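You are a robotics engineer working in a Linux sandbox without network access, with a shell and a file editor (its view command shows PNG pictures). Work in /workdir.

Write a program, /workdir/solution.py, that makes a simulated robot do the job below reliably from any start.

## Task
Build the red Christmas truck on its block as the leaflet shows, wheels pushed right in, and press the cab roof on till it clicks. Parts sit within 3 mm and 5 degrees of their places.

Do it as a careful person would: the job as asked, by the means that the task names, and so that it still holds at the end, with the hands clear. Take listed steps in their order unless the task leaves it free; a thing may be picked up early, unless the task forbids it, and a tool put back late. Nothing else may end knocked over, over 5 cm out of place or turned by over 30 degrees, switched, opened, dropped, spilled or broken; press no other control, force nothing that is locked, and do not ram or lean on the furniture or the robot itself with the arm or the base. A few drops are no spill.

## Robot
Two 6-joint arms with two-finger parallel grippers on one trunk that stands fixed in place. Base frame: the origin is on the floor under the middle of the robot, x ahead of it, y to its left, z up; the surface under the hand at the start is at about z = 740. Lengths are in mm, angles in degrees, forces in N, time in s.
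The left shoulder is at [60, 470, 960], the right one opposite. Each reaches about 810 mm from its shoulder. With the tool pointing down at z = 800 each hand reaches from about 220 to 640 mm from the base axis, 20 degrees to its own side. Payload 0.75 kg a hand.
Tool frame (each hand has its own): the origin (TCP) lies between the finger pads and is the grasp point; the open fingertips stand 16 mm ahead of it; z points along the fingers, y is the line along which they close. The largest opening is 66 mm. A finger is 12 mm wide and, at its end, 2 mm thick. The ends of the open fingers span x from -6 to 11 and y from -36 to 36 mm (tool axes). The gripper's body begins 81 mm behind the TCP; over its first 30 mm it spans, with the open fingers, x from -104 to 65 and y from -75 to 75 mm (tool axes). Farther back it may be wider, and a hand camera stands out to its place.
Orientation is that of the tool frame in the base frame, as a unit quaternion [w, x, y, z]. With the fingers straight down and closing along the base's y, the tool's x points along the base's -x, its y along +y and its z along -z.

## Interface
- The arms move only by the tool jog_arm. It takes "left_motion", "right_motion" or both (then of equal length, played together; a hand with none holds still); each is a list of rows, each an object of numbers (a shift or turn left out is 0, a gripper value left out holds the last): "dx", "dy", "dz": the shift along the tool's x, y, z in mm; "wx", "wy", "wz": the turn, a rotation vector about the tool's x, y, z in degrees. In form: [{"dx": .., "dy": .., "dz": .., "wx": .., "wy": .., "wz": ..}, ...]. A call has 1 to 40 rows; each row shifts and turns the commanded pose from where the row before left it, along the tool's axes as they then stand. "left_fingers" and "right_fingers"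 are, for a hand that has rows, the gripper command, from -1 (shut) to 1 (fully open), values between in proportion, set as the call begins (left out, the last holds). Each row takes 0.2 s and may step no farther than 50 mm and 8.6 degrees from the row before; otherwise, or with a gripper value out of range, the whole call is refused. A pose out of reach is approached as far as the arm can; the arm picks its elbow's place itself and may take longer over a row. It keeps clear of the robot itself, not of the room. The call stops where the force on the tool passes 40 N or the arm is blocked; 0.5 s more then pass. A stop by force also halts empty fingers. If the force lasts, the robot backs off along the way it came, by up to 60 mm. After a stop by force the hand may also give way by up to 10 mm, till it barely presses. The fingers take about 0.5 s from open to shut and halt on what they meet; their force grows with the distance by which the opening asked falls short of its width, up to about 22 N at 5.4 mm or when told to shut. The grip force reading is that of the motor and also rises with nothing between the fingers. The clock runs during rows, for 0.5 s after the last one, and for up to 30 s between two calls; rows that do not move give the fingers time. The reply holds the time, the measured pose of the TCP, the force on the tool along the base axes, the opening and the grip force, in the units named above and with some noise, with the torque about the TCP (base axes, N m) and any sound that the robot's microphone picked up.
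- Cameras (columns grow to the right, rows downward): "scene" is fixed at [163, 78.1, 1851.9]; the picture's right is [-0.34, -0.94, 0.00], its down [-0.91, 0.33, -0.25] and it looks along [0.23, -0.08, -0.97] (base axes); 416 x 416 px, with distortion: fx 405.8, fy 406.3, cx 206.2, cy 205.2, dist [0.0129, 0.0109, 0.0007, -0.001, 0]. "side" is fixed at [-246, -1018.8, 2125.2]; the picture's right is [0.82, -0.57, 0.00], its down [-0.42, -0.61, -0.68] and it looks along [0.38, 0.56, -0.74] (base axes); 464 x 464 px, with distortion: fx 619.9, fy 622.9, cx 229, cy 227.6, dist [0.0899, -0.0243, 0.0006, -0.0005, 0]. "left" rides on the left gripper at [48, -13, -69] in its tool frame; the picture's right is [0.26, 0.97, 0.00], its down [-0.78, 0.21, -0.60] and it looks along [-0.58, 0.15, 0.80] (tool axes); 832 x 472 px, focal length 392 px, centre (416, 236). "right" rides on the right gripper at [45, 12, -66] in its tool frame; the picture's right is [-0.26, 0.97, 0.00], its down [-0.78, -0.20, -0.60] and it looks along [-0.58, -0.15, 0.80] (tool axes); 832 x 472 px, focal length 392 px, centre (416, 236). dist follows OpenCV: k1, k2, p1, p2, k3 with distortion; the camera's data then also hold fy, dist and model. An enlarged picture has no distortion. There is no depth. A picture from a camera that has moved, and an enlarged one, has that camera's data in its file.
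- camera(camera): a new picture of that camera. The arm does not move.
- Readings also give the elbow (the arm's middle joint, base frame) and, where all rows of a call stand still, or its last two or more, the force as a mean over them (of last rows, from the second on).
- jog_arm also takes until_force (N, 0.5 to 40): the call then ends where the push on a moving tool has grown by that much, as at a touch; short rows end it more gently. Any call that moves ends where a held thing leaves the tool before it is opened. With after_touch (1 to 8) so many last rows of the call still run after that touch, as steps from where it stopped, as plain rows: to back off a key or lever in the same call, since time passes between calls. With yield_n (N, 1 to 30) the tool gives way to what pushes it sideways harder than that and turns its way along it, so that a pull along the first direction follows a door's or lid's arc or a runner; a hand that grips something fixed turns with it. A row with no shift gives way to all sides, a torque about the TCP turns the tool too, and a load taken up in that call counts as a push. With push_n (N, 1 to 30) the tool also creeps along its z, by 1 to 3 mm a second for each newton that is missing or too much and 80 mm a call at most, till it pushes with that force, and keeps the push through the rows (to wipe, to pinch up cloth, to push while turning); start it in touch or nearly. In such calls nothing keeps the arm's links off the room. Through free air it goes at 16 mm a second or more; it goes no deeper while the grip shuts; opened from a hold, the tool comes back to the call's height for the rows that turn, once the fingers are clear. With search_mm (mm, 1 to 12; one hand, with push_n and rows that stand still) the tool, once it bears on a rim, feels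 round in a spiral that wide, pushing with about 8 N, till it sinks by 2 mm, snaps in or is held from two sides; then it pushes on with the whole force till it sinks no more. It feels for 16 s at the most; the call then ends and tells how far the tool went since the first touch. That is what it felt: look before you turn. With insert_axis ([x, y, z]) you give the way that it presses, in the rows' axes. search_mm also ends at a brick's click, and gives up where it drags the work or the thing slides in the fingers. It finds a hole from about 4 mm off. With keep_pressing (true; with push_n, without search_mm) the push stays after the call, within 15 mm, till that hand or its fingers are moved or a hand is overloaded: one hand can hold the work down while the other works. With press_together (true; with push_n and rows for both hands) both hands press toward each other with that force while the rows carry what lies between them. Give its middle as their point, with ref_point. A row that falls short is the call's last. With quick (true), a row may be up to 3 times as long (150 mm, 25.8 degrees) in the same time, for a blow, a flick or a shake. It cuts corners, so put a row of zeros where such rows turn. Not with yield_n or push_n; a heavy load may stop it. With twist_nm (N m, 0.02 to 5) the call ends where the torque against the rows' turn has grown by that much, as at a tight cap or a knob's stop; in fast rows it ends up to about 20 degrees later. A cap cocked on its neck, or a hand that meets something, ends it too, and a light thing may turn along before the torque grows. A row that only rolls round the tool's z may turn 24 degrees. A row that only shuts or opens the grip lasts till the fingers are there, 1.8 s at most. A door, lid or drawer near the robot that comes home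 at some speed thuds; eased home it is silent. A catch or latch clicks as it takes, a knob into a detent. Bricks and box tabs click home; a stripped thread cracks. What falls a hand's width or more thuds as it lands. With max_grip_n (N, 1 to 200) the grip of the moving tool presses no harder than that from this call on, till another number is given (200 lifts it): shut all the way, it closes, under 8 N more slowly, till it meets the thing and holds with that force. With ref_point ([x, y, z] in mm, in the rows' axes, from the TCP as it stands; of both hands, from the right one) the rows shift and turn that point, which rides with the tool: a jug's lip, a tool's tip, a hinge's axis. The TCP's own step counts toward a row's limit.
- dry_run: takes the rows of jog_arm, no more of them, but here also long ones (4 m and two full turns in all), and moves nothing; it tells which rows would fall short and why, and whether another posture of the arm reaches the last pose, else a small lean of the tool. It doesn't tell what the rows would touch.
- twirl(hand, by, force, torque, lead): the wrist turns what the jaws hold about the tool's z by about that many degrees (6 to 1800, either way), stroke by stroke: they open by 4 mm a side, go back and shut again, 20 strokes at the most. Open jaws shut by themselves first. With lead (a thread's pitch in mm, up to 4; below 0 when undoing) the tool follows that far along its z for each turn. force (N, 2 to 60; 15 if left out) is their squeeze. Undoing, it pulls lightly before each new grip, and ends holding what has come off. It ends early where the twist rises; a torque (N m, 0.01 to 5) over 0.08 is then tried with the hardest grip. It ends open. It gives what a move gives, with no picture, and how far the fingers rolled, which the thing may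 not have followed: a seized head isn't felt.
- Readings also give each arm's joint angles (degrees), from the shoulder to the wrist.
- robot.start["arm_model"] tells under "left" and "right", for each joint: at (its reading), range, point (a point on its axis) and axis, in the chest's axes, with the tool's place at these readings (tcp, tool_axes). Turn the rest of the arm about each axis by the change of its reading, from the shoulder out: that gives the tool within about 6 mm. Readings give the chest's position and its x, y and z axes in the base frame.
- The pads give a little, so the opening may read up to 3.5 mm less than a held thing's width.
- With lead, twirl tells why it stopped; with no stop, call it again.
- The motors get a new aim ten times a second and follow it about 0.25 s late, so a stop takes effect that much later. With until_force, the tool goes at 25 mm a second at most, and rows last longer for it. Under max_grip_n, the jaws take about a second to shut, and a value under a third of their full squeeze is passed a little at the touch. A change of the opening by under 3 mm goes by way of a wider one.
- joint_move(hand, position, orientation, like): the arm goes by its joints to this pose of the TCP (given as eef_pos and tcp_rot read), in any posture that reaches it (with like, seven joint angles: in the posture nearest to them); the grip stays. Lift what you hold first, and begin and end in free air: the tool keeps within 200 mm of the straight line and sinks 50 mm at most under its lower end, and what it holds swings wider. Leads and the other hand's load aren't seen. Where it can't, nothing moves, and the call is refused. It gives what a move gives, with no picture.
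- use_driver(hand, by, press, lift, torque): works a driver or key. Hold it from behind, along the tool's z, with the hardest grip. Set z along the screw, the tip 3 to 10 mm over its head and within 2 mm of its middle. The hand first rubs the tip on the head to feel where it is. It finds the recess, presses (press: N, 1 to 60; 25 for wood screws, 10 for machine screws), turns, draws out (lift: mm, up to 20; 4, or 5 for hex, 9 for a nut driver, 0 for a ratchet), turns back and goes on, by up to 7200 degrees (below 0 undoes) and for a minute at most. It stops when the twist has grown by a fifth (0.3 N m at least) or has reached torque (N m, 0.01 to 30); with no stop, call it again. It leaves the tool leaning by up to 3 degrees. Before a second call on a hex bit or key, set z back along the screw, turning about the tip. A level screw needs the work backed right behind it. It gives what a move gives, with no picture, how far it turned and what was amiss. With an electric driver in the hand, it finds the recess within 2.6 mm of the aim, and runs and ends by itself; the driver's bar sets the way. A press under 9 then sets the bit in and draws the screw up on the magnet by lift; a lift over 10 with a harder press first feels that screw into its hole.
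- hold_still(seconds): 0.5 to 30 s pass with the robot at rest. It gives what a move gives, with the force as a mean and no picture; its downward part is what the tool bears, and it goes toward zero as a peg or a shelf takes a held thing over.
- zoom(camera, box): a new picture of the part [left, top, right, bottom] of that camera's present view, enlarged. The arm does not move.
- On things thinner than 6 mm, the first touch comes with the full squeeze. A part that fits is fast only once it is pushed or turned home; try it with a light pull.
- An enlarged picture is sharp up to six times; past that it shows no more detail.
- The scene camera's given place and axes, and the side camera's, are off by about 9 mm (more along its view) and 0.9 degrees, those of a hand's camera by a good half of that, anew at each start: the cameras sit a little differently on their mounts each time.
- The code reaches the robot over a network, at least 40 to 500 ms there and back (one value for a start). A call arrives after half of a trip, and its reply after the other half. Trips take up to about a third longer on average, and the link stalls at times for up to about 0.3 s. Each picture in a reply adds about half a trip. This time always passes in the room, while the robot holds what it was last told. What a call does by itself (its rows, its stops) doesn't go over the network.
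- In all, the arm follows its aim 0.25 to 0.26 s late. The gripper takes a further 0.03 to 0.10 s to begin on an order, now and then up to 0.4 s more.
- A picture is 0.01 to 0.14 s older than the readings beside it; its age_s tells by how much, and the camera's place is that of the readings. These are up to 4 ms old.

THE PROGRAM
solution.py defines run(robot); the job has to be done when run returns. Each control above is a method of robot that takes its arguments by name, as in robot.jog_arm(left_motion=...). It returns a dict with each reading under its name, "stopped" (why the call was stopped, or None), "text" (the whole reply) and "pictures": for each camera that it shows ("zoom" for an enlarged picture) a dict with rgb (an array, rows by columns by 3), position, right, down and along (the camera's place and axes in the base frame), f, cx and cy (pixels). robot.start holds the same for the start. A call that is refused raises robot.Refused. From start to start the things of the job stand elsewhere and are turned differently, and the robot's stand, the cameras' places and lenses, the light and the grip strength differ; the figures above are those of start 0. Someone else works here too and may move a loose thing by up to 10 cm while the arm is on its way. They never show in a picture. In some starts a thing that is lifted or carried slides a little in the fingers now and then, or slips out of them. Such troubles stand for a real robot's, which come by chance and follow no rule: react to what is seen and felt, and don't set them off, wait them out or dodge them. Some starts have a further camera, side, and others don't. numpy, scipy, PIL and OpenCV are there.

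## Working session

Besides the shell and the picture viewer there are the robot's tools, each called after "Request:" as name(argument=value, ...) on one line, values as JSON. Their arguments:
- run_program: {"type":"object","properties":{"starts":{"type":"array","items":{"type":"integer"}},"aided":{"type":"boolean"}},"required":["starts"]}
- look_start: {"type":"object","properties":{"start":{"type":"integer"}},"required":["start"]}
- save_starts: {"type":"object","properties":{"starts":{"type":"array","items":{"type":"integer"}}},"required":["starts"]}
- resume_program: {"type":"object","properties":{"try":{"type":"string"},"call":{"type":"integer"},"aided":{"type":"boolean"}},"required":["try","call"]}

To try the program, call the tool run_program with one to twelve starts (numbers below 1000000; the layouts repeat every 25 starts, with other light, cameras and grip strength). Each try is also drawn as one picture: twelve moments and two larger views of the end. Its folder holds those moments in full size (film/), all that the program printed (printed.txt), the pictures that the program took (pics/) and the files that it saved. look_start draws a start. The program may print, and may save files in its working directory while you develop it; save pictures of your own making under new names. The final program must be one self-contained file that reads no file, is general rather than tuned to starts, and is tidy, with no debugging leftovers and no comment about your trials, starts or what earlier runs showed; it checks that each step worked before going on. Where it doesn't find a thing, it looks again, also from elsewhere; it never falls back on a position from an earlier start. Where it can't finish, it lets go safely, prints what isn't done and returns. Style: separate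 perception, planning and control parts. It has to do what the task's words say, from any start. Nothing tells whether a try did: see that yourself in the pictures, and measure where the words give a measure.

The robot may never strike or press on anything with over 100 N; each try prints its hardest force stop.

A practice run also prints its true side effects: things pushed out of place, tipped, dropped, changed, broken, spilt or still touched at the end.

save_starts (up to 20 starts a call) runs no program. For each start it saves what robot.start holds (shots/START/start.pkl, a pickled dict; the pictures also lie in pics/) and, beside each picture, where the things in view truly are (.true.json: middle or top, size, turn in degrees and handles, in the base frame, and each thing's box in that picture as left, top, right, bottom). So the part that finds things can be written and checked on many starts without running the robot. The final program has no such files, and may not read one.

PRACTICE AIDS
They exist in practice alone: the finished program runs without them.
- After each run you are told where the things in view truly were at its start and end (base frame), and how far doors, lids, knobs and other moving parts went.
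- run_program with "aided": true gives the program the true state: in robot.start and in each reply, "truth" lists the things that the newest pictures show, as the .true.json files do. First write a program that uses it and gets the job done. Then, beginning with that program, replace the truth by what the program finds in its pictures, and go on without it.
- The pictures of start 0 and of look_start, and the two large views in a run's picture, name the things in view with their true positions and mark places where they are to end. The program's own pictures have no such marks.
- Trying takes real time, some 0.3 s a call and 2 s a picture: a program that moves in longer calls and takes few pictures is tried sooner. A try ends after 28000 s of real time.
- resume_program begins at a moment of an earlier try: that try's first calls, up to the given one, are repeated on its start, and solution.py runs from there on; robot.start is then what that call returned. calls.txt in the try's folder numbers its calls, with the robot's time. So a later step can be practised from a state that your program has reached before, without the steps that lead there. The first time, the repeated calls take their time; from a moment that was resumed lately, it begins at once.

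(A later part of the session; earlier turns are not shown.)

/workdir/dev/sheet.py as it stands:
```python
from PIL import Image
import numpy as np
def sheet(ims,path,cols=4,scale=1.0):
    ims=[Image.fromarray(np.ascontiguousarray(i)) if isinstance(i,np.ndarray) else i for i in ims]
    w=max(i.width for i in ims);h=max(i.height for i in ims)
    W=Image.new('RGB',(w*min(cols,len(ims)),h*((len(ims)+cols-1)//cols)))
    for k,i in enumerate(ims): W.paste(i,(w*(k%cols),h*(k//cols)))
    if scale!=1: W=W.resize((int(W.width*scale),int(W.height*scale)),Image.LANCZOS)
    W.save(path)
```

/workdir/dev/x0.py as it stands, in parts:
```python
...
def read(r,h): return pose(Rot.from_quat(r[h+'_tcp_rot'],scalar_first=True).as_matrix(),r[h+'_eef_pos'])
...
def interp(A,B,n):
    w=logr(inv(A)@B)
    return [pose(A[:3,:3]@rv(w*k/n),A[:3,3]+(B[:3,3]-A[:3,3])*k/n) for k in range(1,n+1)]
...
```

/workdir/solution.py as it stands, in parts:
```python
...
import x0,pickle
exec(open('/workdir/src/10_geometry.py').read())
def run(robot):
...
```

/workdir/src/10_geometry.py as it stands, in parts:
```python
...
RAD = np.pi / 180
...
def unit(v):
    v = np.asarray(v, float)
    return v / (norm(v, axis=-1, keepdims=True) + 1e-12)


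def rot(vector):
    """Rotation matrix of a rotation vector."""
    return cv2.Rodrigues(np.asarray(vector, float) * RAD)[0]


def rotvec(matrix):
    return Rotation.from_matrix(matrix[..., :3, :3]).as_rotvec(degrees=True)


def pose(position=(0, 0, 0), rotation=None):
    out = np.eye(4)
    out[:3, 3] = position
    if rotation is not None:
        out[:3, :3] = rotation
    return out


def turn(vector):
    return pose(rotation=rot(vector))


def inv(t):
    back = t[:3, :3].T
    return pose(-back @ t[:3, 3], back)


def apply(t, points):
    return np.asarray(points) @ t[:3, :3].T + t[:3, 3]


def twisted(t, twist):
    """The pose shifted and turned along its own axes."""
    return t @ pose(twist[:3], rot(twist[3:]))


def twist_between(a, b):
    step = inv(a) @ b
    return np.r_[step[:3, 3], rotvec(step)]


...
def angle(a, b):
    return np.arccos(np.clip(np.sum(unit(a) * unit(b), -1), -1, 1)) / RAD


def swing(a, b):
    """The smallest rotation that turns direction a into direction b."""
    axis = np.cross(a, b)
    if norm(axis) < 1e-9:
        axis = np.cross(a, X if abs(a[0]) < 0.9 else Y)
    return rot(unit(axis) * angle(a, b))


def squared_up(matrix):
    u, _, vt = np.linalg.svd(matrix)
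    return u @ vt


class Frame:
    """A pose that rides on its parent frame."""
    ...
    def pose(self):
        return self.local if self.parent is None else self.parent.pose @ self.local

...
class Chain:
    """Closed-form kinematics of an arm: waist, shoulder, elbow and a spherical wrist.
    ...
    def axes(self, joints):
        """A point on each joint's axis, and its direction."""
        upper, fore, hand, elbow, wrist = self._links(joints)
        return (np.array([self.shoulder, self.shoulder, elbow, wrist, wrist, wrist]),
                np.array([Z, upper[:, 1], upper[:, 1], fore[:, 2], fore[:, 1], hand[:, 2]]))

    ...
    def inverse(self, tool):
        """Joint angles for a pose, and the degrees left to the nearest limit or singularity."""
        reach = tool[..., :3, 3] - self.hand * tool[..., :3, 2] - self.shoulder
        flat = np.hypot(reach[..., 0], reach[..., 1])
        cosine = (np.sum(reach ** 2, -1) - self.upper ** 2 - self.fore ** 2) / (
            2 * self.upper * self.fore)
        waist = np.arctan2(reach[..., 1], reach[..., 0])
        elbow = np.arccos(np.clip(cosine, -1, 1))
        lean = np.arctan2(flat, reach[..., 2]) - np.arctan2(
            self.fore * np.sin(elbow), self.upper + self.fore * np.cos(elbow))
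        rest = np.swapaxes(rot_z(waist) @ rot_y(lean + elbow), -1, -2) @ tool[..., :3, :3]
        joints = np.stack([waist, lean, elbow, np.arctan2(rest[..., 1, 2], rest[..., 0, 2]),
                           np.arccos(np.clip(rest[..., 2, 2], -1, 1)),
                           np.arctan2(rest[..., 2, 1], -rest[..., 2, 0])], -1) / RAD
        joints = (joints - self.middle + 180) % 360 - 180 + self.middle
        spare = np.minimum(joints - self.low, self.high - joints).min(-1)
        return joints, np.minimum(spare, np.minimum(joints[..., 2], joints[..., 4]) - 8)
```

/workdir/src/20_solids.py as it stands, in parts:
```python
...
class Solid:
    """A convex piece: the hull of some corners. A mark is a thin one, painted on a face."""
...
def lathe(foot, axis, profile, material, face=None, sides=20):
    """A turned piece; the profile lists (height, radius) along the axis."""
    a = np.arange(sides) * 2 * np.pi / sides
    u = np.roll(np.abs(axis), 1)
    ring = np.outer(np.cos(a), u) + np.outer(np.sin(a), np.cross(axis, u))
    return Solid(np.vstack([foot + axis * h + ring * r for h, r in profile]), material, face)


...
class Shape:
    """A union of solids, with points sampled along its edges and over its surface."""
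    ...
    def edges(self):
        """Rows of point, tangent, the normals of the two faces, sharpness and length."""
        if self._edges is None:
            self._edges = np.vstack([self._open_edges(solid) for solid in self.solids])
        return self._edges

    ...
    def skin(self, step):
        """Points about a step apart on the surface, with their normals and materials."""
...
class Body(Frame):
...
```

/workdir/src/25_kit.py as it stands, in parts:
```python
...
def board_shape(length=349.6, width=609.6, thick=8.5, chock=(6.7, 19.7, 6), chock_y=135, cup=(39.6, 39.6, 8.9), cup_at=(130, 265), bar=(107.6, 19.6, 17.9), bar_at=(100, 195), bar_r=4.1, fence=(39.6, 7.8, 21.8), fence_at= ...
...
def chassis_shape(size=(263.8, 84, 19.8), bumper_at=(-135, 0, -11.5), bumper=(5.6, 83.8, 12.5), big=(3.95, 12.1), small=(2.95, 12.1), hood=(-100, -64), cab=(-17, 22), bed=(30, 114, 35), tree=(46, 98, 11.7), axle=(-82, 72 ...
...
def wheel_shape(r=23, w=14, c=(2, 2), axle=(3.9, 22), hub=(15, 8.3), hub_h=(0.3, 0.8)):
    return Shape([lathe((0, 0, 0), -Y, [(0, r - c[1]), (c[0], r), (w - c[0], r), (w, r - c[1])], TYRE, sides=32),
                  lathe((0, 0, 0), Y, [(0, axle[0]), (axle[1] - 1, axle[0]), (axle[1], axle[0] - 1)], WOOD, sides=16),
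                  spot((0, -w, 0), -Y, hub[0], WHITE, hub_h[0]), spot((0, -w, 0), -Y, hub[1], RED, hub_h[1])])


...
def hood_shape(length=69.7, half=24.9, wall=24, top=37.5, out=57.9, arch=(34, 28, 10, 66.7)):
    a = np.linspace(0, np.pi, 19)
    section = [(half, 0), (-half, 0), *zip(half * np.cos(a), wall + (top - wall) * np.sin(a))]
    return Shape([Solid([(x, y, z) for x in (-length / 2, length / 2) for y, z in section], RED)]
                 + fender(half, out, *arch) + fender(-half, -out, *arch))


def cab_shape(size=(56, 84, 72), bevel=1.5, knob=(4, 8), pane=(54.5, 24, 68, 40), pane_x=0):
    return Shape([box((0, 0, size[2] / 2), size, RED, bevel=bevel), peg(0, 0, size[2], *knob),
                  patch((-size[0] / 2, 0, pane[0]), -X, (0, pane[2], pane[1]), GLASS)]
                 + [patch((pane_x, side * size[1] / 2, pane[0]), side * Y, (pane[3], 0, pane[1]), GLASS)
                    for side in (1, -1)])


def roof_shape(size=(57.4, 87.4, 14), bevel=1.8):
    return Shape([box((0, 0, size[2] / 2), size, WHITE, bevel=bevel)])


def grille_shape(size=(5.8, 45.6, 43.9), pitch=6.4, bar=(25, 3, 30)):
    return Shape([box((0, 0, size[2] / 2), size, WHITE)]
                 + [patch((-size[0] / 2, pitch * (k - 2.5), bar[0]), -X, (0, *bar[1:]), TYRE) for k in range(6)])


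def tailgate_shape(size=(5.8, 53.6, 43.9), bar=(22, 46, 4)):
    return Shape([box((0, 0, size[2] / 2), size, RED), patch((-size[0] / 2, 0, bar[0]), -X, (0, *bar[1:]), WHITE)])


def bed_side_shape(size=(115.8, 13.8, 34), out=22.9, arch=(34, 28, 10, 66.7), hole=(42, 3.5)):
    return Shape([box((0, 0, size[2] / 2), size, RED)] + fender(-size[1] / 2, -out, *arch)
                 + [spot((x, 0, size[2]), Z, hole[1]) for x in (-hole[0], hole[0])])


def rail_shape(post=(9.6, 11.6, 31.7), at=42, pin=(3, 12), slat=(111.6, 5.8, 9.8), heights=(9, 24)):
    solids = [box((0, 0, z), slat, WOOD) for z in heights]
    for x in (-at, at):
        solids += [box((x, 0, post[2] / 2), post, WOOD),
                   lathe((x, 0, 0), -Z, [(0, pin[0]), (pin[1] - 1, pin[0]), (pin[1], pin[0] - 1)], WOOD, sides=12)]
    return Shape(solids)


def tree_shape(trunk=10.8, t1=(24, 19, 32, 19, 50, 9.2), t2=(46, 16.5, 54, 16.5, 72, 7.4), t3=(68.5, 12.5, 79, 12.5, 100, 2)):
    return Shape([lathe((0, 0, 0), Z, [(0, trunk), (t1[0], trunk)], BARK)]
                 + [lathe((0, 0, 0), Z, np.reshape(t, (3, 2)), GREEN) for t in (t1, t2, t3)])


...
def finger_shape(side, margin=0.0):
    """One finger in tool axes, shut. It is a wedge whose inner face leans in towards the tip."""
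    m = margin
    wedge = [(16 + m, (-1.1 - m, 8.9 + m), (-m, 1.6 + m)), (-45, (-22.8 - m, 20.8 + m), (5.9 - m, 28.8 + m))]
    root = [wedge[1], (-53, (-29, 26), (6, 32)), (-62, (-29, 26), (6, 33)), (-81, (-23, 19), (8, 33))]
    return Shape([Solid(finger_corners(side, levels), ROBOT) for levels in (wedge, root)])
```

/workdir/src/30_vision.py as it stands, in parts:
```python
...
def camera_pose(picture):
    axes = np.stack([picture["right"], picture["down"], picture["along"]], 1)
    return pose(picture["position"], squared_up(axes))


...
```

View /tmp/a.png

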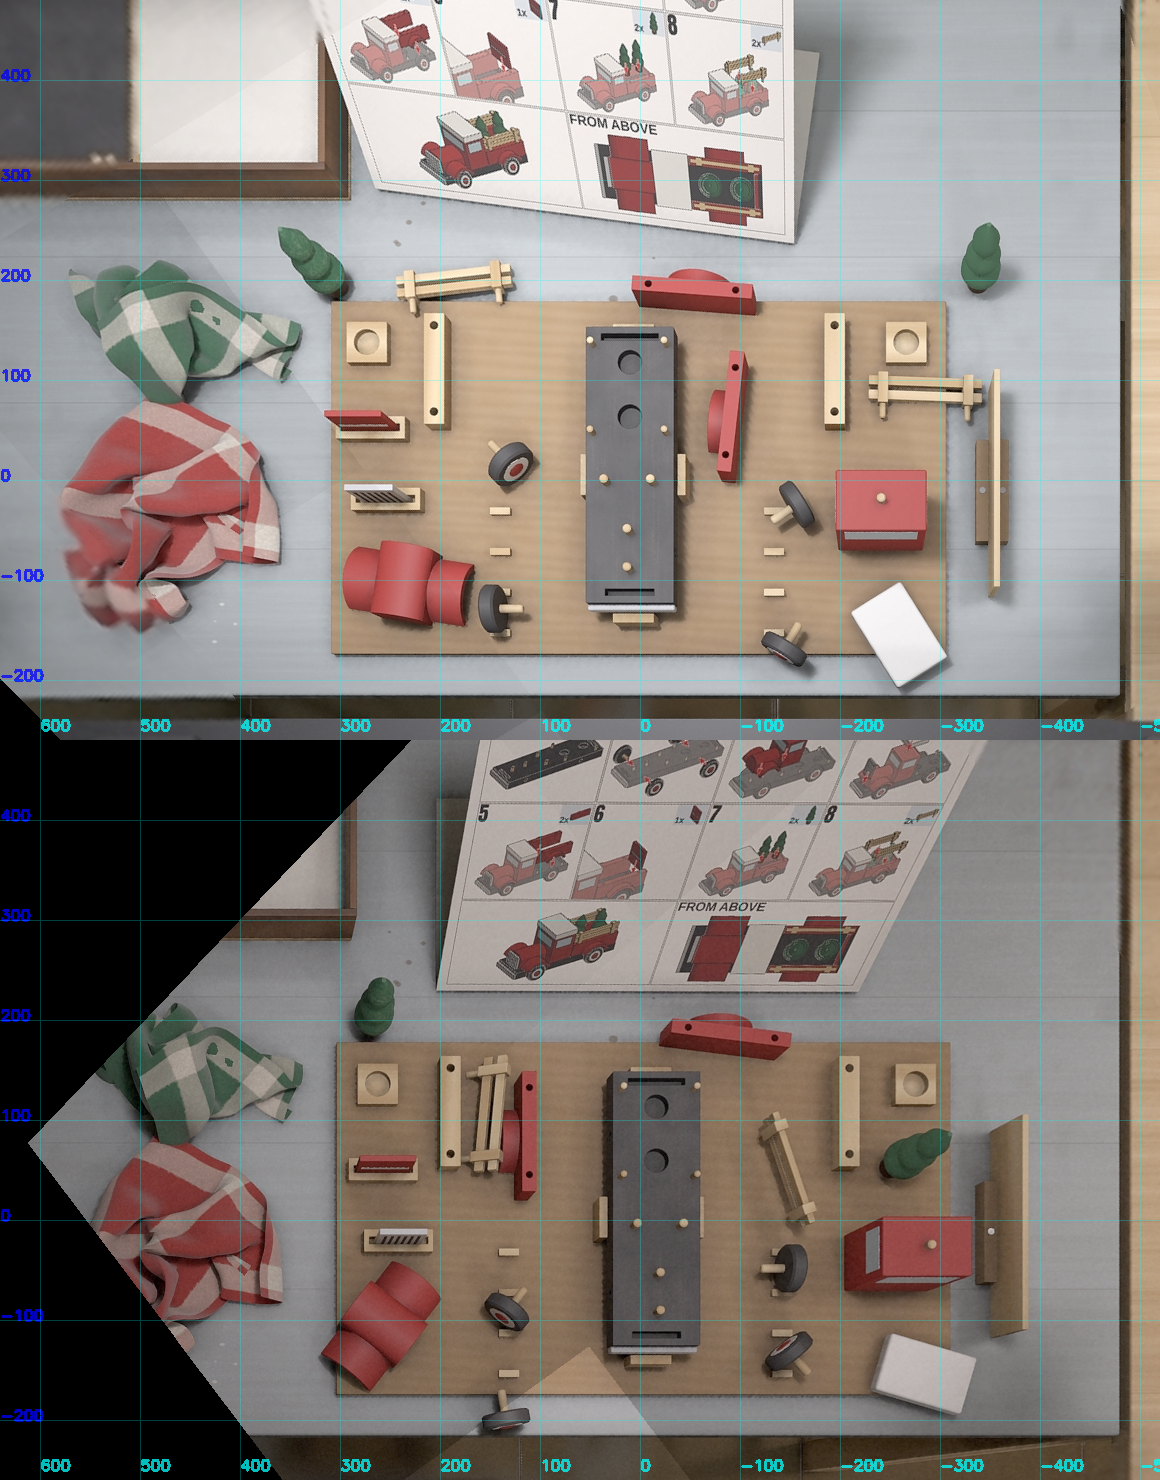

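```bash
cd /workdir
cat > src/26_bench.py <<'EOF'


def gripper_shape(camera_y):
    """The gripper behind its fingers: bar, motor, wrist and the two cameras."""
    bracket = [(x, y, z) for y in (-24, 24)
               for x, z in ((-34, -118), (-34, -139), (-70, -143), (-108, -121), (-100, -99))]
    return Shape([box((-2.5, 0, -91), (45, 152, 24), ROBOT), box((1, 0, -102), (72, 40, 4), ROBOT),
                  box((-8, 0, -120), (54, 50, 36), ROBOT), Solid(bracket, ROBOT),
                  box((35, camera_y, -89), (34, 10, 10), ROBOT),
                  box((54, camera_y, -79), (24, 24, 26), ROBOT, bevel=5),
                  lathe((0, 0, 0), -Z, [(138, 25), (148, 36), (235, 38)], ROBOT, sides=10)])


def link_shape(length, radius):
    return Shape([lathe((0, 0, 0), Z, [(-radius, radius), (length, radius)], ROBOT, sides=8)])


def table_shape():
    return Shape([box((184, 120, -19), (800, 1200, 20), TABLE)])


def divider_shape():
    return Shape([box((0, 0, 26.5), (210, 6, 53), WOOD), box((0, 0, 6), (100, 30, 12), UNKNOWN)])


def leaflet_shape():
    return Shape([Solid([(x, y, z) for y in (-210, 210) for x, z in ((-95, 0), (95, 0), (0, 281))],
                        WHITE)])
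EOF
cat > src/28_kinds.py <<'EOF'


PAD = np.array([3.9, 0, 13])
WIDEST = 66.0
LEANS = tuple(range(-70, 71, 10))
ALL_ROUND = tuple(range(-180, 180, 15))


def pinches(points, closing, width, leans=LEANS, skews=(0,), cost=0.0, up=Z, depth=0.0):
    """Ways to grip across `closing` at these points: (tool pose in the part, width, cost).

    The tool comes from `up`, leans about the closing line and is skewed out of square with it.
    The point lies `depth` behind the pads.
    """
    out = []
    for point, lean, skew, side in itertools.product(points, leans, skews, (1, -1)):
        z = rot(lean * closing) @ -up
        tool = pose(point, np.stack([np.cross(side * closing, z), side * closing, z], 1))
        out.append((tool @ turn(skew * X) @ pose(depth * Z - PAD), width, cost + 0.25 * abs(skew)))
    return out


class Kind:
    """One sort of part: its shape, the turns that leave it the same, its grips and its rests.

    `grips` has a row for each way to hold it and a column for each of those turns. A rest is
    the part's own direction that points up, with a cost for putting it down like that.
    """

    def __init__(self, name, shape, axis, folds, grips, rests):
        self.name, self.shape, self.axis, self.rests = name, shape, axis, rests
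        self.is_round = folds > 2
        self.twins = np.array([turn(axis * 360 * k / folds) for k in range(folds)])
        tools, self.widths, self.costs = (np.array(column) for column in zip(*grips))
        self.grips = self.twins @ tools[:, None]


def wheel_kind():
    grips = pinches([(0, -7, 0)], X, 46, leans=range(-90, 91, 10), depth=3)
    return Kind("wheel", wheel_shape(), Y, 24, grips, [(Z, 2), (Y, 0)])


def hood_kind():
    grips = (pinches([(-28, 0, 19)], Y, 50, cost=1) + pinches([(0, 0, 27.5)], Y, 49, leans=(-10, 0, 10), cost=3))
    return Kind("hood", hood_shape(), Z, 2, grips, [(Z, 0)])


def cab_kind():
    grips = (pinches([(0, 0, 55)], X, 56, leans=ALL_ROUND)
             + pinches([(0, y, 55) for y in (-22, 22)], X, 56, cost=3))
    return Kind("cab", cab_shape(), Z, 1, grips, [(Z, 0)])


def roof_kind():
    grips = pinches([(0, 0, 8)], X, 57.4, leans=ALL_ROUND) + pinches([(0, 25, 8)], X, 57.4, cost=1)
    return Kind("roof", roof_shape(), Z, 2, grips, [(Z, 0)])


def plate_kind(name, shape, flat_cost):
    half, top = shape.high[1:]
    grips = (pinches([(0, y, top - 6) for y in (7 - half, 0, half - 7)], X, 5.8, skews=(-5, 0, 5), cost=flat_cost)
             + pinches([(0, 0, top - 6)], Y, 2 * half, skews=(-10, 0, 10), cost=1))
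    return Kind(name, shape, Z, 1, grips, [(X, 0), (-X, 0)])


def bed_side_kind():
    grips = pinches([(0, -15, 5)], X, 62.5, leans=range(20, 71, 10), cost=8)
    for x in (-52, -40, 0, 40, 52):
        grips += pinches([(x, 0, 25 if x else 29)], Y, 13.8, leans=range(-65, 66, 5), skews=(-5, 0, 5),
                         cost=(x / 45) ** 2)
    return Kind("bed side", bed_side_shape(), Z, 1, grips, [(Z, 0), (-Y, 0)])


def rail_kind():
    grips = (pinches([(42, 3, 31)], X, 9.6, leans=range(-70, -19, 10), cost=5)
             + pinches([(42, -3, 31)], X, 9.6, leans=range(20, 71, 10), cost=5))
    for x in (0, 26):
        grips += pinches([(x, 0, 24)], Y, 5.8, leans=range(-65, 66, 5), skews=(-5, 0, 5), cost=x / 50)
    grips += pinches([(42, 0, 25)], Y, 11.6, leans=range(-65, 66, 5), skews=(-5, 0, 5), cost=1)
    return Kind("stake rail", rail_shape(), Z, 2, grips, [(Y, 0)])


def tree_kind():
    grips = (pinches([(0, 0, 50)], X, 33, leans=range(0, 121, 10), depth=5)
             + pinches([(0, 0, 74)], X, 25, leans=range(0, 121, 10), depth=5, cost=1))
    return Kind("tree", tree_shape(), Z, 24, grips, [(Z, 0)])


KINDS = (WHEEL, CAB, HOOD, ROOF, GRILLE, BED_SIDE, TAILGATE, TREE, RAIL) = (
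    wheel_kind(), cab_kind(), hood_kind(), roof_kind(), plate_kind("grille", grille_shape(), 3),
    bed_side_kind(), plate_kind("tailgate", tailgate_shape(), 0), tree_kind(), rail_kind())


class Seat(Frame):
    """A part's place on the truck. The part goes in along `way`, guided for the last `depth`."""

    def __init__(self, name, kind, local, chassis, depth, way=-Z, on=None):
        super().__init__(local, chassis)
        self.name, self.kind, self.depth, self.way, self.on = name, kind, depth, way, on
        self.part = None


def truck_seats(chassis):
    """The seats in the order of the leaflet."""
    sides = (("left", 1, rot(180 * Z)), ("right", -1, np.eye(3)))
    wheels = [Seat(f"{end} {name} wheel", WHEEL, pose((x, 42 * sign, -9), facing), chassis, 22, -sign * Y)
              for name, sign, facing in sides for end, x in (("front", -82), ("rear", 72))]
    cab = Seat("cab", CAB, pose((-17, 0, 0)), chassis, 12)
    beds = [Seat(f"{name} bed side", BED_SIDE, pose((72, 35 * sign, 0), facing), chassis, 12)
            for name, sign, facing in sides]
    return [*wheels, cab, Seat("hood", HOOD, pose((-82, 0, 0)), chassis, 12),
            Seat("roof", ROOF, pose((-17, 0, 72)), chassis, 8, on=cab),
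            Seat("grille", GRILLE, pose((-122, 0, -12)), chassis, 12), *beds,
            Seat("tailgate", TAILGATE, pose((122, 0, -12)), chassis, 12),
            Seat("rear tree", TREE, pose((98, 0, -12)), chassis, 12),
            Seat("front tree", TREE, pose((46, 0, -12)), chassis, 12),
            *[Seat(f"{name} stake rail", RAIL, bed.local @ pose(34 * Z), chassis, 12, on=bed)
              for (name, _, _), bed in zip(sides, beds)]]
EOF
cat > src/35_world.py <<'EOF'


# ======================================================================================
# Perception: what is known of the arms and the bench
# ======================================================================================

class ArmModel:
    """Where the tool truly is, in the board's frame, for the joint angles that the motors read.

    The errors are a twist of the base, a twist of the tool and the offsets of the four middle
    joints. They are learnt from every picture in which the hand's camera finds the board.
    """

    SPREAD = np.array([14, 14, 16, 0.7, 0.7, 1.3, 2, 2, 2, 0.7, 0.7, 2.5, 0.8, 0.8, 3, 1.8])
    SCATTER = np.diag([0.35, 0.35, 0.35, 0.12, 0.12, 0.12]) ** 2

    def __init__(self, chain, base):
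        self.chain, self.base = chain, base
        self.errors = np.zeros(len(self.SPREAD))
        self.covariance = np.diag(self.SPREAD ** 2)
        self.sightings = []
        self.trim = np.eye(4)

    def terms(self, errors):
        return (twisted(np.eye(4), errors[:6]) @ self.base, twisted(np.eye(4), errors[6:12]),
                np.r_[0, errors[12:], 0])

    def _forward(self, joints, errors):
        base, tool, offsets = self.terms(errors)
        return base @ self.chain.forward(joints + offsets) @ tool

    def forward(self, joints):
        return self._forward(joints, self.errors) @ self.trim

    def inverse(self, where):
        base, tool, offsets = self.terms(self.errors)
        joints, spare = self.chain.inverse(inv(base) @ where @ inv(tool @ self.trim))
        joints = joints - offsets
        return joints, np.minimum(spare, self.chain.spare(joints))

    def elbow_and_wrist(self, joints):
        base, _, offsets = self.terms(self.errors)
        return [apply(base, point) for point in self.chain.elbow_and_wrist(joints + offsets)]

    @property
    def shoulder(self):
        return apply(self.terms(self.errors)[0], self.chain.shoulder)

    def _slopes(self, joints):
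        here = self._forward(joints, self.errors)
        return np.stack([twist_between(here, self._forward(joints, self.errors + 0.01 * step)) / 0.01
                         for step in np.eye(len(self.errors))], -1)

    def uncertainty(self, joints):
        slopes = self._slopes(joints)
        return slopes @ self.covariance @ slopes.T + self.SCATTER

    def learn(self, joints, seen, information):
        weight = information @ np.linalg.inv(np.eye(6) + self.SCATTER @ information)
        self.sightings.append((joints, seen, weight))
        all_joints, all_seen, weights = (np.array(column) for column in zip(*self.sightings))
        for _ in range(3):
            slopes = self._slopes(all_joints)
            miss = twist_between(self._forward(all_joints, self.errors), all_seen)
            surprise = np.einsum("ni,nij,nj->n", miss, weights, miss)
            pull = np.einsum("nik,nij,n->nkj", slopes, weights, 1 / (1 + surprise / (20 + 3 * np.median(surprise))))
            self.covariance = np.linalg.inv(np.diag(self.SPREAD ** -2) + np.einsum("nkj,njl->kl", pull, slopes))
            self.errors = self.errors + self.covariance @ (
                np.einsum("nkj,nj->k", pull, miss) - self.errors / self.SPREAD ** 2)
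        self.trim = inv(self._forward(joints, self.errors)) @ seen


def tool_reading(reply, side):
    turning = Rotation.from_quat(np.roll(reply[f"{side}_tcp_rot"], -1))
    return pose(reply[f"{side}_eef_pos"], turning.as_matrix())


class Hand:
    """The state of one arm, with the bodies by which it hides things from the cameras."""

    def __init__(self, side, start):
        self.side = side
        self.sign = 1 if side == "left" else -1
        chest = pose(start["chest position"], squared_up(np.array(start["chest axes"]).T))
        self.chain = Chain(start["arm_model"][side], chest)
        self.model = ArmModel(self.chain, np.eye(4))
        self.given_mount = inv(tool_reading(start, side)) @ camera_pose(start["pictures"][side])
        self.tool = Frame()
        self.camera = Frame(self.given_mount, self.tool)
        self.gripper = Body("gripper", gripper_shape(-13 * self.sign), parent=self.tool)
        self.fingers = [Body("finger", finger_shape(s, 0.6), parent=self.tool) for s in (1, -1)]
        self.links = [Body("link", link_shape(length, 50)) for length in (self.chain.upper, self.chain.fore)]
        self.bodies = [*self.fingers, self.gripper, *self.links]
        self.joints = self.opening = self.held = None
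        self.take(start)

    def take(self, reply):
        self.opening = reply[f"{self.side}_grip_width"]
        for finger, sign in zip(self.fingers, (1, -1)):
            finger.local = pose(sign * self.opening / 2 * Y)
        self.place(tool_reading(reply, self.side))

    def place(self, reading):
        self.joints = self.chain.inverse(reading)[0]
        self.tool.pose = self.model.forward(self.joints)
        points = [self.model.shoulder, *self.model.elbow_and_wrist(self.joints)]
        for link, a, b in zip(self.links, points, points[1:]):
            link.pose = pose(a, swing(Z, unit(b - a)))


class Part(Body):
    def __init__(self, kind, where):
        super().__init__(kind.name, kind.shape, where)
        self.kind = kind
        self.seat = None


def level_spread(body, across, up, tip, swivel):
    """Covariance of a body's twist, given along and about the level and upright axes."""
    back = body.pose[:3, :3].T
    lever = np.cross(body.shape.middle, back.T).T * RAD
    spread = np.block([[back, lever], [0 * back, back]]) * (across, across, up, tip, tip, swivel)
    return spread @ spread.T


class World:
    """Everything on the bench, in the frame of the board."""

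    def __init__(self, start):
        self.table = Body("table", table_shape())
        self.board = Body("board", board_shape())
        self.chassis = Body("chassis", chassis_shape(), pose(36 * Z))
        self.divider = Body("divider", divider_shape(), pose((-15, -348, -9)))
        self.leaflet = Body("leaflet", leaflet_shape(), pose((340, 0, -9)))
        self.seats = truck_seats(self.chassis)
        self.hands = [Hand(side, start) for side in ("left", "right")]
        self.parts = []

    @property
    def things(self):
        return [self.table, self.board, self.divider, self.leaflet, self.chassis, *self.parts]

    @property
    def scenery(self):
        return self.things + [body for hand in self.hands for body in hand.bodies]
EOF
python - <<'EOF'
import re
p='/workdir/src/10_geometry.py'; s=open(p).read()
s=s.replace('''    step = inv(a) @ b
    return np.r_[step[:3, 3], rotvec(step)]''','''    step = np.linalg.solve(a, b)
    return np.concatenate([step[..., :3, 3], rotvec(step)], -1)''')
s=s.replace('''        spare = np.minimum(joints - self.low, self.high - joints).min(-1)
        return joints, np.minimum(spare, np.minimum(joints[..., 2], joints[..., 4]) - 8)''','''        return joints, self.spare(joints)

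    def spare(self, joints):
        """The degrees left to the nearest limit, or to a straight elbow or wrist."""
        spare = np.minimum(joints - self.low, self.high - joints).min(-1)
        return np.minimum(spare, np.minimum(joints[..., 2], joints[..., 4]) - 8)''')
s=s.replace('"""Joint angles for a pose, and the degrees left to the nearest limit or singularity."""','"""Joint angles for a pose, and the degrees that they have to spare."""')
open(p,'w').write(s)
EOF
time python -c "
exec(open('dev/lib.py').read())
for k in KINDS: print(k.name,k.grips.shape)"
```

```text
wheel (38, 24, 4, 4)
cab (108, 1, 4, 4)
hood (36, 2, 4, 4)
roof (78, 2, 4, 4)
grille (360, 1, 4, 4)
bed side (822, 1, 4, 4)
tailgate (360, 1, 4, 4)
tree (52, 24, 4, 4)
stake rail (510, 2, 4, 4)
real	0m0.534s
user	0m0.451s
sys	0m0.053s
```

```bash
cd /workdir && cat > src/50_planning.py <<'EOF'


# ======================================================================================
# Planning
# ======================================================================================

NEVER = 1e3
PICK_PLAY, RELEASE_PLAY = 11.0, 6.0
TALLEST_LOOSE = 112


def apply_all(poses, points):
    return points @ np.swapaxes(poses[..., :3, :3], -1, -2) + poses[..., None, :3, 3]


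def cloud(shape, step):
    return np.vstack([shape.skin(step)[0], shape.edges[::max(1, round(step / EDGE_STEP)), :3],
                      shape.corners])


class Relief:
    """The height of what stands on the bench, in cells of 1 mm, grown by several margins."""

    CORNER, CELLS = np.array([-330, -620]), (900, 1300)
    MARGINS = np.array([0, 1, 2, 3, 5, 8, 12, 18])
    FINE = 8

    def __init__(self, bodies):
        self.height = np.full(self.CELLS, -9, np.float32)
        for body in bodies:
            for solid in body.shape.bulk:
                if solid.material != TABLE:
                    self._paint(solid, body.pose)
        grown, self.layers = np.round(self.height * self.FINE).astype(np.int16), []
        for margin in range(self.MARGINS[-1] + 1):
            if margin in self.MARGINS:
                self.layers.append(grown.ravel())
            kernel = cv2.getStructuringElement((cv2.MORPH_CROSS, cv2.MORPH_RECT)[margin % 2], (3, 3))
            grown = np.maximum(grown + self.FINE, cv2.dilate(grown, kernel) + self.FINE * (margin % 2))

    def _paint(self, solid, where):
        corners = apply(where, solid.corners)
        flat = corners[:, :2] - self.CORNER
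        low = np.clip(np.floor(flat.min(0)).astype(int), 0, self.CELLS)
        high = np.clip(np.ceil(flat.max(0)).astype(int) + 1, 0, self.CELLS)
        x, y = np.ogrid[low[0]:high[0], low[1]:high[1]]
        x, y = x + self.CORNER[0], y + self.CORNER[1]
        top = np.full(high - low, corners[:, 2].max())
        for a, b, c, d in solid.planes @ inv(where):
            if c > 0.05:
                top = np.minimum(top, -(a * x + b * y + d) / c)
        for a, b, d in ConvexHull(corners[:, :2]).equations:
            top[a * x + b * y + d > 0] = -99
        window = self.height[low[0]:high[0], low[1]:high[1]]
        np.maximum(window, top, out=window)

    def _cells(self, points):
        cell = np.clip(np.rint(points[..., :2] - self.CORNER), 0, np.subtract(self.CELLS, 1)).astype(int)
        return cell[..., 0] * self.CELLS[1] + cell[..., 1]

    def under(self, points):
        return self.height.ravel()[self._cells(points)]

    def clearance(self, clouds):
        """For each cloud of points the widest margin that it keeps, or -1."""
        cells, z = self._cells(clouds), clouds[..., 2] * self.FINE
        near = np.nonzero(z < self.layers[-1][cells])
        rows, cells, z = near[0], cells[near], z[near]
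        out = np.full(len(clouds), self.MARGINS[-1])
        for layer, less in zip(self.layers[::-1], [*self.MARGINS[-2::-1], -1]):
            near = z < layer[cells]
            rows, cells, z = rows[near], cells[near], z[near]
            out[rows] = less
        return out


class Planner:
    """Chooses grips and ways for one hand."""

    def __init__(self, hand):
        self.hand = hand
        self.finger = finger_shape(1)
        fine, coarse = cloud(self.finger, 3), cloud(self.finger, 7)
        self.tip_cloud = fine[fine[:, 2] > 0]
        self.finger_cloud = np.vstack([self.tip_cloud, coarse[coarse[:, 2] <= 0]])
        self.body_cloud = cloud(hand.gripper.shape, 12)
        self._holds = {}

    def fingers(self, points, openings):
        one = points + np.multiply.outer(openings, Y / 2)[..., None, :]
        return np.concatenate([one, one * (1, -1, 1)], -2)

    def room(self, relief, tools, opening, load=None):
        """Clearance of the whole gripper, and of what it carries, at these tool poses."""
        points = [self.fingers(self.finger_cloud, opening), self.body_cloud]
        if load is not None:
            points.append(apply(load.local, cloud(load.shape, 6)))
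        return relief.clearance(apply_all(np.asarray(tools), np.vstack(points)))

    def holds(self, kind, row):
        """Whether only the pads touch the part in this grip."""
        if (kind, row) not in self._holds:
            points = apply(inv(kind.grips[row, 0]), kind.shape.edges[:, :3])
            beside = np.c_[points[:, 0], np.abs(points[:, 1]) - kind.widths[row] / 2 - 1.5, points[:, 2]]
            self._holds[kind, row] = (self.finger.distance(beside).min() > 0
                                      and self.hand.gripper.shape.distance(points).min() > 3)
        return self._holds[kind, row]

    def posture_cost(self, tools):
        """How awkward these tool poses are for the arm and for its camera."""
        cost = np.full(tools.shape[:-2], NEVER)
        chosen = tools[..., 2, 2] < -0.25
        tools = tools[chosen]
        joints, spare = self.hand.model.inverse(tools)
        gaze = angle(tools[:, :3, :3] @ self.hand.camera.local[:3, 2], -Z)
        cost[chosen] = (np.interp(spare, (0.5, 3, 8, 20), (20, 8, 3, 0), left=NEVER)
                        + (angle(tools[:, :3, 2], -Z) / 40) ** 2 + (np.maximum(gaze - 40, 0) / 25) ** 2
                        + 6 * np.abs(tools[:, 2, 1]) + np.maximum(np.abs(joints[:, 3]) - 100, 0) / 10)
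        return cost

    def room_cost(self, relief, tools, widths, play):
        """How tight it is for the gripper at these tool poses, and just above them."""
        fingers = np.concatenate([self.fingers(self.tip_cloud, widths), self.fingers(
            self.finger_cloud, np.minimum(widths + play, WIDEST))], -2)
        body = apply_all(tools, self.body_cloud)
        elbow, wrist = self.hand.model.elbow_and_wrist(self.hand.model.inverse(tools)[0])
        forearm = wrist[:, None] + np.linspace(0, 0.6, 12)[:, None] * (elbow - wrist)[:, None] - 55 * Z
        off_board = (np.abs(body[..., 1]) > 345) & (body[..., 2] < 40)
        above = self.hand.model.inverse(pose(50 * Z) @ tools)[1]
        return (np.interp(relief.clearance(apply_all(tools, fingers)), (0, 1, 2, 3, 5), (25, 8, 3, 1, 0), left=NEVER)
                + np.interp(relief.clearance(np.concatenate([body, forearm], 1)), (1, 2, 3, 5, 8, 12),
                            (25, 14, 9, 4, 1.5, 0), left=NEVER)
                + 10 * off_board.any(1) + NEVER * (above < 0))

    def way_out(self, relief, tool, opening, distance):
        """The direction in which the open hand best backs off from this pose."""
        best, best_score = Z, -np.inf
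        for rise in (0, 0.3, 0.6, 1):
            way = unit(rise * Z - (1 - rise) * tool[:3, 2])
            tools = np.array([pose(way * d) @ tool for d in np.linspace(5, distance, 6)])
            score = (np.min(self.room(relief, tools, opening) - np.linspace(0, 4, 6), initial=3) - rise
                     - NEVER * (self.hand.model.inverse(tools)[1].min() < 0))
            if score > best_score:
                best, best_score = way, score
        return best

    def _ladder(self, joints):
        """Postures each a rung higher: straight up, or from the shoulder where that is out of reach."""
        model, rungs = self.hand.model, [joints]
        while model.forward(rungs[-1])[2, 3] < 420 and len(rungs) < 30:
            higher, spare = model.inverse(pose(20 * Z) @ model.forward(rungs[-1]))
            rungs.append(higher if spare > 2 else rungs[-1] - (0, 2, 0, 0, 0, 0))
        return np.array(rungs), model.forward(np.array(rungs))[:, 2, 3]

    def route(self, relief, goal, opening):
        """Postures that lead up, across and down to the goal, clear of everything."""
        hand = self.hand
        (up, up_heights), (down, down_heights) = self._ladder(hand.joints), self._ladder(goal)
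        ends = hand.model.forward(np.array([hand.joints, goal]))
        distance, turning = gap(*ends)
        far = distance > 70 or turning > 30
        enough = 18 if far else min(8, self.room(relief, ends, opening, hand.held).min())
        lowest = np.vstack([self.body_cloud, [16 * Z]] + (
            [apply(hand.held.local, hand.held.shape.corners)] if hand.held else []))
        for height in range(0, 420, 20):
            a, b = up[:np.searchsorted(up_heights, height) + 1], down[:np.searchsorted(down_heights, height) + 1]
            count = int(np.abs((b[-1] - a[-1]) * (1, 1, 1, 0.4, 0.4, 0.25)).max() / 1.5) + 2
            tools = hand.model.forward(np.linspace(a[-1], b[-1], count))
            if far and apply_all(tools, lowest)[..., 2].min() < TALLEST_LOOSE:
                continue
            if self.room(relief, tools, opening, hand.held).min() >= max(enough, 1):
                break
        return np.vstack([a, b[::-1]])


class Stance:
    """What each grip costs one hand while a part is at one pose. Tightness is worked out on demand."""

    def __init__(self, planner, relief, kind, where, play, cost=0.0):
        self.planner, self.relief, self.kind, self.where, self.play = planner, relief, kind, where, play
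        self.by_twin = planner.posture_cost(where @ kind.grips).astype(np.float32) + np.float32(cost)
        self.costs = self.by_twin.min(1)
        self.checked = self.costs >= NEVER

    def check(self, rows):
        rows = rows[~self.checked[rows]]
        row, twin = np.nonzero(self.by_twin[rows] < NEVER)
        row = rows[row]
        for k in range(0, len(row), 100):
            r, t = row[k:k + 100], twin[k:k + 100]
            self.by_twin[r, t] += self.planner.room_cost(
                self.relief, self.where @ self.kind.grips[r, t], self.kind.widths[r], self.play)
        self.costs[rows] = self.by_twin[rows].min(1) + [
            0 if self.planner.holds(self.kind, r) else NEVER for r in rows]
        self.checked[rows] = True

    def grip(self, row):
        return self.kind.grips[row, self.by_twin[row].argmin()]


class Carry:
    """One pick and place: which hand, the grip on the part as it lies, and as it is put down."""

    def __init__(self, pick, place, row, cost):
        self.planner, self.hand = pick.planner, pick.planner.hand
        self.pick_grip, self.place_grip = pick.grip(row), place.grip(row)
        self.width, self.goal, self.cost = pick.kind.widths[row], place.where, cost


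def cheapest_carries(picks, rests, places, legs):
    """The cheapest chain of so many carries. Each argument has a row of stances per pose, one per hand."""
    layers = [picks] + [rests] * (legs - 1) + [places]
    grip_costs = picks[0][0].kind.costs
    for _ in range(400):
        tables = [np.array([[stance.costs for stance in row] for row in layer]) for layer in layers]
        arriving = [tables[-1]]
        for table in tables[-2:0:-1]:
            onward = (table + arriving[0].min(0) + grip_costs).min((1, 2))
            arriving.insert(0, table + onward[:, None, None])
        carries, here, settled = [], 0, True
        for leg in range(legs):
            total = tables[leg][here] + arriving[leg].min(0) + grip_costs
            if total.min() >= NEVER:
                return None
            side, row = np.unravel_index(total.argmin(), total.shape)
            there = arriving[leg][:, side, row].argmin()
            pair = layers[leg][here][side], layers[leg + 1][there][side]
            carries.append(Carry(*pair, row, total.min()))
            if not (pair[0].checked[row] and pair[1].checked[row]):
                settled = False
                both = pair[0].costs + pair[1].costs + grip_costs + NEVER * (pair[0].checked & pair[1].checked)
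                rows = np.argsort(both)[:60 // len(pair[0].kind.twins) + 1]
                for stance in pair:
                    stance.check(rows[both[rows] < NEVER])
            here = there
        if settled:
            return carries
    return None


def rest_poses(kind, relief):
    """Poses in which the part may be put down on free spots of the board, with their costs."""
    free = cv2.distanceTransform((np.abs(relief.height) < 0.5).astype(np.uint8), cv2.DIST_L2, 5)
    spots = []
    for _ in range(10):
        cell = np.unravel_index(free.argmax(), free.shape)
        spots.append(np.r_[cell + relief.CORNER, 0])
        cv2.circle(free, (int(cell[1]), int(cell[0])), 55, 0, -1)
    points, out = cloud(kind.shape, 5), []
    for up, cost in kind.rests:
        sweep = 360 // len(kind.twins) if abs(up @ kind.axis) > 0.9 else 360
        for spot, yaw in itertools.product(spots, range(0, sweep, 30)):
            where = pose(spot, rot(yaw * Z) @ swing(up, Z)) @ pose(-kind.shape.middle)
            where[2, 3] -= apply(where, points)[:, 2].min()
            footprint = apply(where, points) * (1, 1, 0) + 5.5 * Z
            if relief.under(footprint).min() > -1 and relief.clearance(footprint[None])[0] >= 5:
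                out.append((where, cost))
    return out


def plan_carries(planners, relief, part, seat):
    """The carries that bring a part to its seat, by way of the board if one grip won't do.

    Where the fingers have no room at the seat, the part is let go before it is quite home.
    """
    def stances(poses, play):
        return [[Stance(planner, relief, part.kind, where, play, cost) for planner in planners]
                for where, cost in poses]

    picks = stances([(part.pose, 0)], PICK_PLAY)
    places = stances([(pose(-seat.way * short) @ seat.pose, 0.8 * short)
                      for short in np.linspace(0, seat.depth - 3, 4)], RELEASE_PLAY)
    plans, rests = [], None
    for legs in (1, 2, 3):
        if any(cost < 14 * legs for cost, _ in plans):
            break
        if legs == 2:
            rests = stances(rest_poses(part.kind, relief), PICK_PLAY)
        carries = cheapest_carries(picks, rests, places, legs) if legs == 1 or rests else None
        if carries:
            plans.append((carries[0].cost + 8 * (legs - 1), carries))
    return min(plans, key=lambda plan: plan[0]) if plans else (NEVER, None)
EOF
cat > dev/plan.py <<'EOF'
exec(open('/workdir/dev/lib.py').read())
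NAMES={'truck wheel':WHEEL,'bed side':BED_SIDE,'stake rail':RAIL,'little fir tree':TREE,'truck hood':HOOD,'truck cab':CAB,'radiator grille':GRILLE,'tailgate':TAILGATE,'cab roof':ROOF}
def truth_of(s):
    T={}
    for f in glob.glob(f'/workdir/shots/{s%25}/pics/*.true.json'):
        for t in json.load(open(f))['things']: T[t['name'],tuple(t['centre'])]=t
    return list(T.values())
def fill(W,truth):
    c=[t for t in truth if t['name']=='radiator grille'][0]['centre']; K=np.array([c[0]+25,c[1]-245,749])
    for h in W.hands: h.model.base=pose(-K); h.place(h.chain.forward(h.joints))
    for t in truth:
        if t['name'] in NAMES and t['tilt']==0:
            k=NAMES[t['name']]; T=pose(np.array(t['centre'])-K,rot((0,0,t['yaw'])))@pose(-k.shape.middle)
            T[2,3]+=t['foot_top_z'][0]-749-apply(T,k.shape.corners)[:,2].min(); W.parts.append(Part(k,T))
    return K
def describe(c,seat=None):
    T=c.goal@c.place_grip; q,sp=c.hand.model.inverse(T)
    return f"{c.hand.side[0]} w{c.width:.0f} tilt{angle(T[:3,2],-Z):.0f} gaze{angle(T[:3,:3]@c.hand.camera.local[:3,2],-Z):.0f} skew{min(angle(np.abs(c.place_grip[:3,1]),a) for a in (X,Y)):.0f} spare{sp:.0f} at{apply(c.place_grip,PAD).round()}"+(f" short{gap(c.goal,seat.pose)[0]:.0f}" if seat else '')
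if __name__=='__main__':
  for s in map(int,sys.argv[1:]):
    S=pickle.load(open(f'/workdir/shots/{s}/start.pkl','rb')); W=World(S); K=fill(W,truth_of(s)); PL=[Planner(h) for h in W.hands]; print('==',s,K)
    for seat in W.seats:
        t0=time.time(); c=[p for p in W.parts if p.kind is seat.kind and p.seat is None]
        if not c: p=Part(seat.kind,seat.pose); p.seat=seat; W.parts.append(p); continue
        p=min(c,key=lambda p:norm(p.middle-seat.pose[:3,3]*(1,4,1)))
        cost,cs=plan_carries(PL,Relief([b for b in W.things if b is not p]),p,seat)
        print(f'{seat.name:18} {cost:5.1f} {time.time()-t0:.1f}s',' | '.join(describe(c,seat if c is cs[-1] else None) for c in cs or []))
        p.pose=seat.pose; p.seat=seat
EOF
python dev/plan.py 1 10 7
```

```text
== 1 [425. -50. 749.]
front left wheel     5.2 0.1s l w46 tilt10 gaze27 skew0 spare26 at[ 0. -6. -3.] short6
rear left wheel      9.7 0.1s l w46 tilt18 gaze26 skew15 spare12 at[-1. -6. -3.] short6
front right wheel    5.2 0.1s r w46 tilt10 gaze27 skew0 spare33 at[ 0. -6. -3.] short6
rear right wheel     5.4 0.1s r w46 tilt10 gaze27 skew0 spare19 at[ 0. -6. -3.] short6
cab                  0.0 0.1s r w56 tilt0 gaze37 skew0 spare25 at[ 0.  0. 55.] short0
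hood                 1.5 0.1s l w50 tilt20 gaze18 skew0 spare20 at[-28.   0.  19.] short0
roof                 1.1 0.1s r w57 tilt0 gaze37 skew0 spare27 at[0. 0. 8.] short0
grille               9.7 0.1s l w46 tilt20 gaze18 skew0 spare22 at[ 0.  0. 38.] short9
left bed side       15.8 0.6s l w14 tilt30 gaze10 skew0 spare24 at[ 0.  0. 29.] | l w14 tilt21 gaze21 skew5 spare8 at[ 0.  0. 29.] short0
right bed side       0.1 0.1s r w14 tilt10 gaze27 skew0 spare21 at[ 0.  0. 29.] short0
tailgate            23.1 0.1s l w6 tilt50 gaze86 skew5 spare3 at[ 0.  0. 38.] short3
rear tree            1.5 0.1s r w25 tilt20 gaze18 skew15 spare20 at[ 2.  0. 69.] short0
front tree           6.8 0.1s l w25 tilt50 gaze17 skew15 spare9 at[-1. -4. 71.] short0
left stake rail      4.1 0.1s l w6 tilt35 gaze9 skew0 spare14 at[ 0.  0. 24.] short0
right stake rail     0.1 0.1s r w6 tilt10 gaze27 skew0 spare23 at[ 0.  0. 24.] short0
== 10 [475. -50. 749.]
front left wheel     5.2 0.1s l w46 tilt10 gaze27 skew0 spare20 at[ 0. -6. -3.] short6
rear left wheel     10.2 0.1s l w46 tilt33 gaze8 skew15 spare11 at[-1. -6. -3.] short6
front right wheel    5.2 0.1s r w46 tilt10 gaze27 skew0 spare33 at[ 0. -6. -3.] short6
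rear right wheel     7.1 0.1s r w46 tilt18 gaze26 skew15 spare19 at[ 1. -6. -3.] short6
cab                  0.3 0.1s r w56 tilt15 gaze22 skew0 spare26 at[ 0.  0. 55.] short0
hood                 2.7 0.1s l w50 tilt20 gaze18 skew0 spare15 at[-28.   0.  19.] short0
roof                 1.8 0.1s r w57 tilt0 gaze37 skew0 spare17 at[0. 0. 8.] short0
grille              10.2 0.2s l w46 tilt20 gaze18 skew0 spare18 at[ 0.  0. 38.] short9
left bed side       42.6 1.1s l w14 tilt35 gaze9 skew0 spare34 at[ 0.  0. 29.] | r w14 tilt35 gaze9 skew0 spare33 at[52.  0. 25.] | r w14 tilt25 gaze17 skew5 spare9 at[ 0.  0. 29.] short9
right bed side       6.1 0.2s r w14 tilt11 gaze45 skew5 spare12 at[ 0.  0. 29.] short0
tailgate           1000.0 0.3s 
rear tree            2.6 0.1s r w25 tilt30 gaze10 skew30 spare18 at[ 1.  2. 70.] short0
front tree          16.1 0.2s l w33 tilt30 gaze10 skew0 spare24 at[ 2. -0. 46.] | r w25 tilt40 gaze10 skew15 spare14 at[-1.  3. 70.] short0
left stake rail      7.8 0.1s l w6 tilt35 gaze13 skew5 spare8 at[ 0. -0. 24.] short0
right stake rail     2.2 0.1s r w6 tilt10 gaze27 skew0 spare18 at[-26.   0.  24.] short0
== 7 [525.  50. 749.]
front left wheel     5.2 0.1s l w46 tilt10 gaze27 skew0 spare27 at[ 0. -6. -3.] short6
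rear left wheel     11.9 0.1s l w46 tilt31 gaze32 skew30 spare17 at[-1. -6. -3.] short6
front right wheel    6.1 0.1s r w46 tilt20 gaze18 skew0 spare18 at[ 0. -6. -3.] short6
rear right wheel    14.9 0.1s r w46 tilt41 gaze22 skew30 spare7 at[ 1. -6. -2.] short6
cab                  6.7 0.1s r w56 tilt40 gaze10 skew0 spare13 at[  0. -22.  55.] short0
hood                 1.0 0.1s l w50 tilt0 gaze37 skew0 spare20 at[-28.   0.  19.] short0
roof                 8.1 0.1s r w57 tilt40 gaze10 skew0 spare16 at[ -0. -25.   8.] short0
grille               9.7 0.2s l w46 tilt20 gaze18 skew0 spare32 at[ 0.  0. 38.] short9
left bed side       16.5 0.5s l w14 tilt30 gaze10 skew0 spare31 at[ 0.  0. 29.] | l w14 tilt21 gaze21 skew5 spare9 at[ 0.  0. 29.] short0
right bed side     1000.0 0.3s 
tailgate           1000.0 0.3s 
rear tree           21.5 0.1s r w33 tilt10 gaze27 skew0 spare35 at[ 1. -0. 45.] | l w25 tilt60 gaze26 skew15 spare9 at[ 1. -4. 71.] short0
front tree          10.3 0.1s l w25 tilt30 gaze66 skew0 spare10 at[ 2. -0. 70.] short3
left stake rail      3.4 0.1s l w6 tilt30 gaze10 skew0 spare15 at[ 0. -0. 24.] short0
right stake rail   1000.0 0.2s 
```

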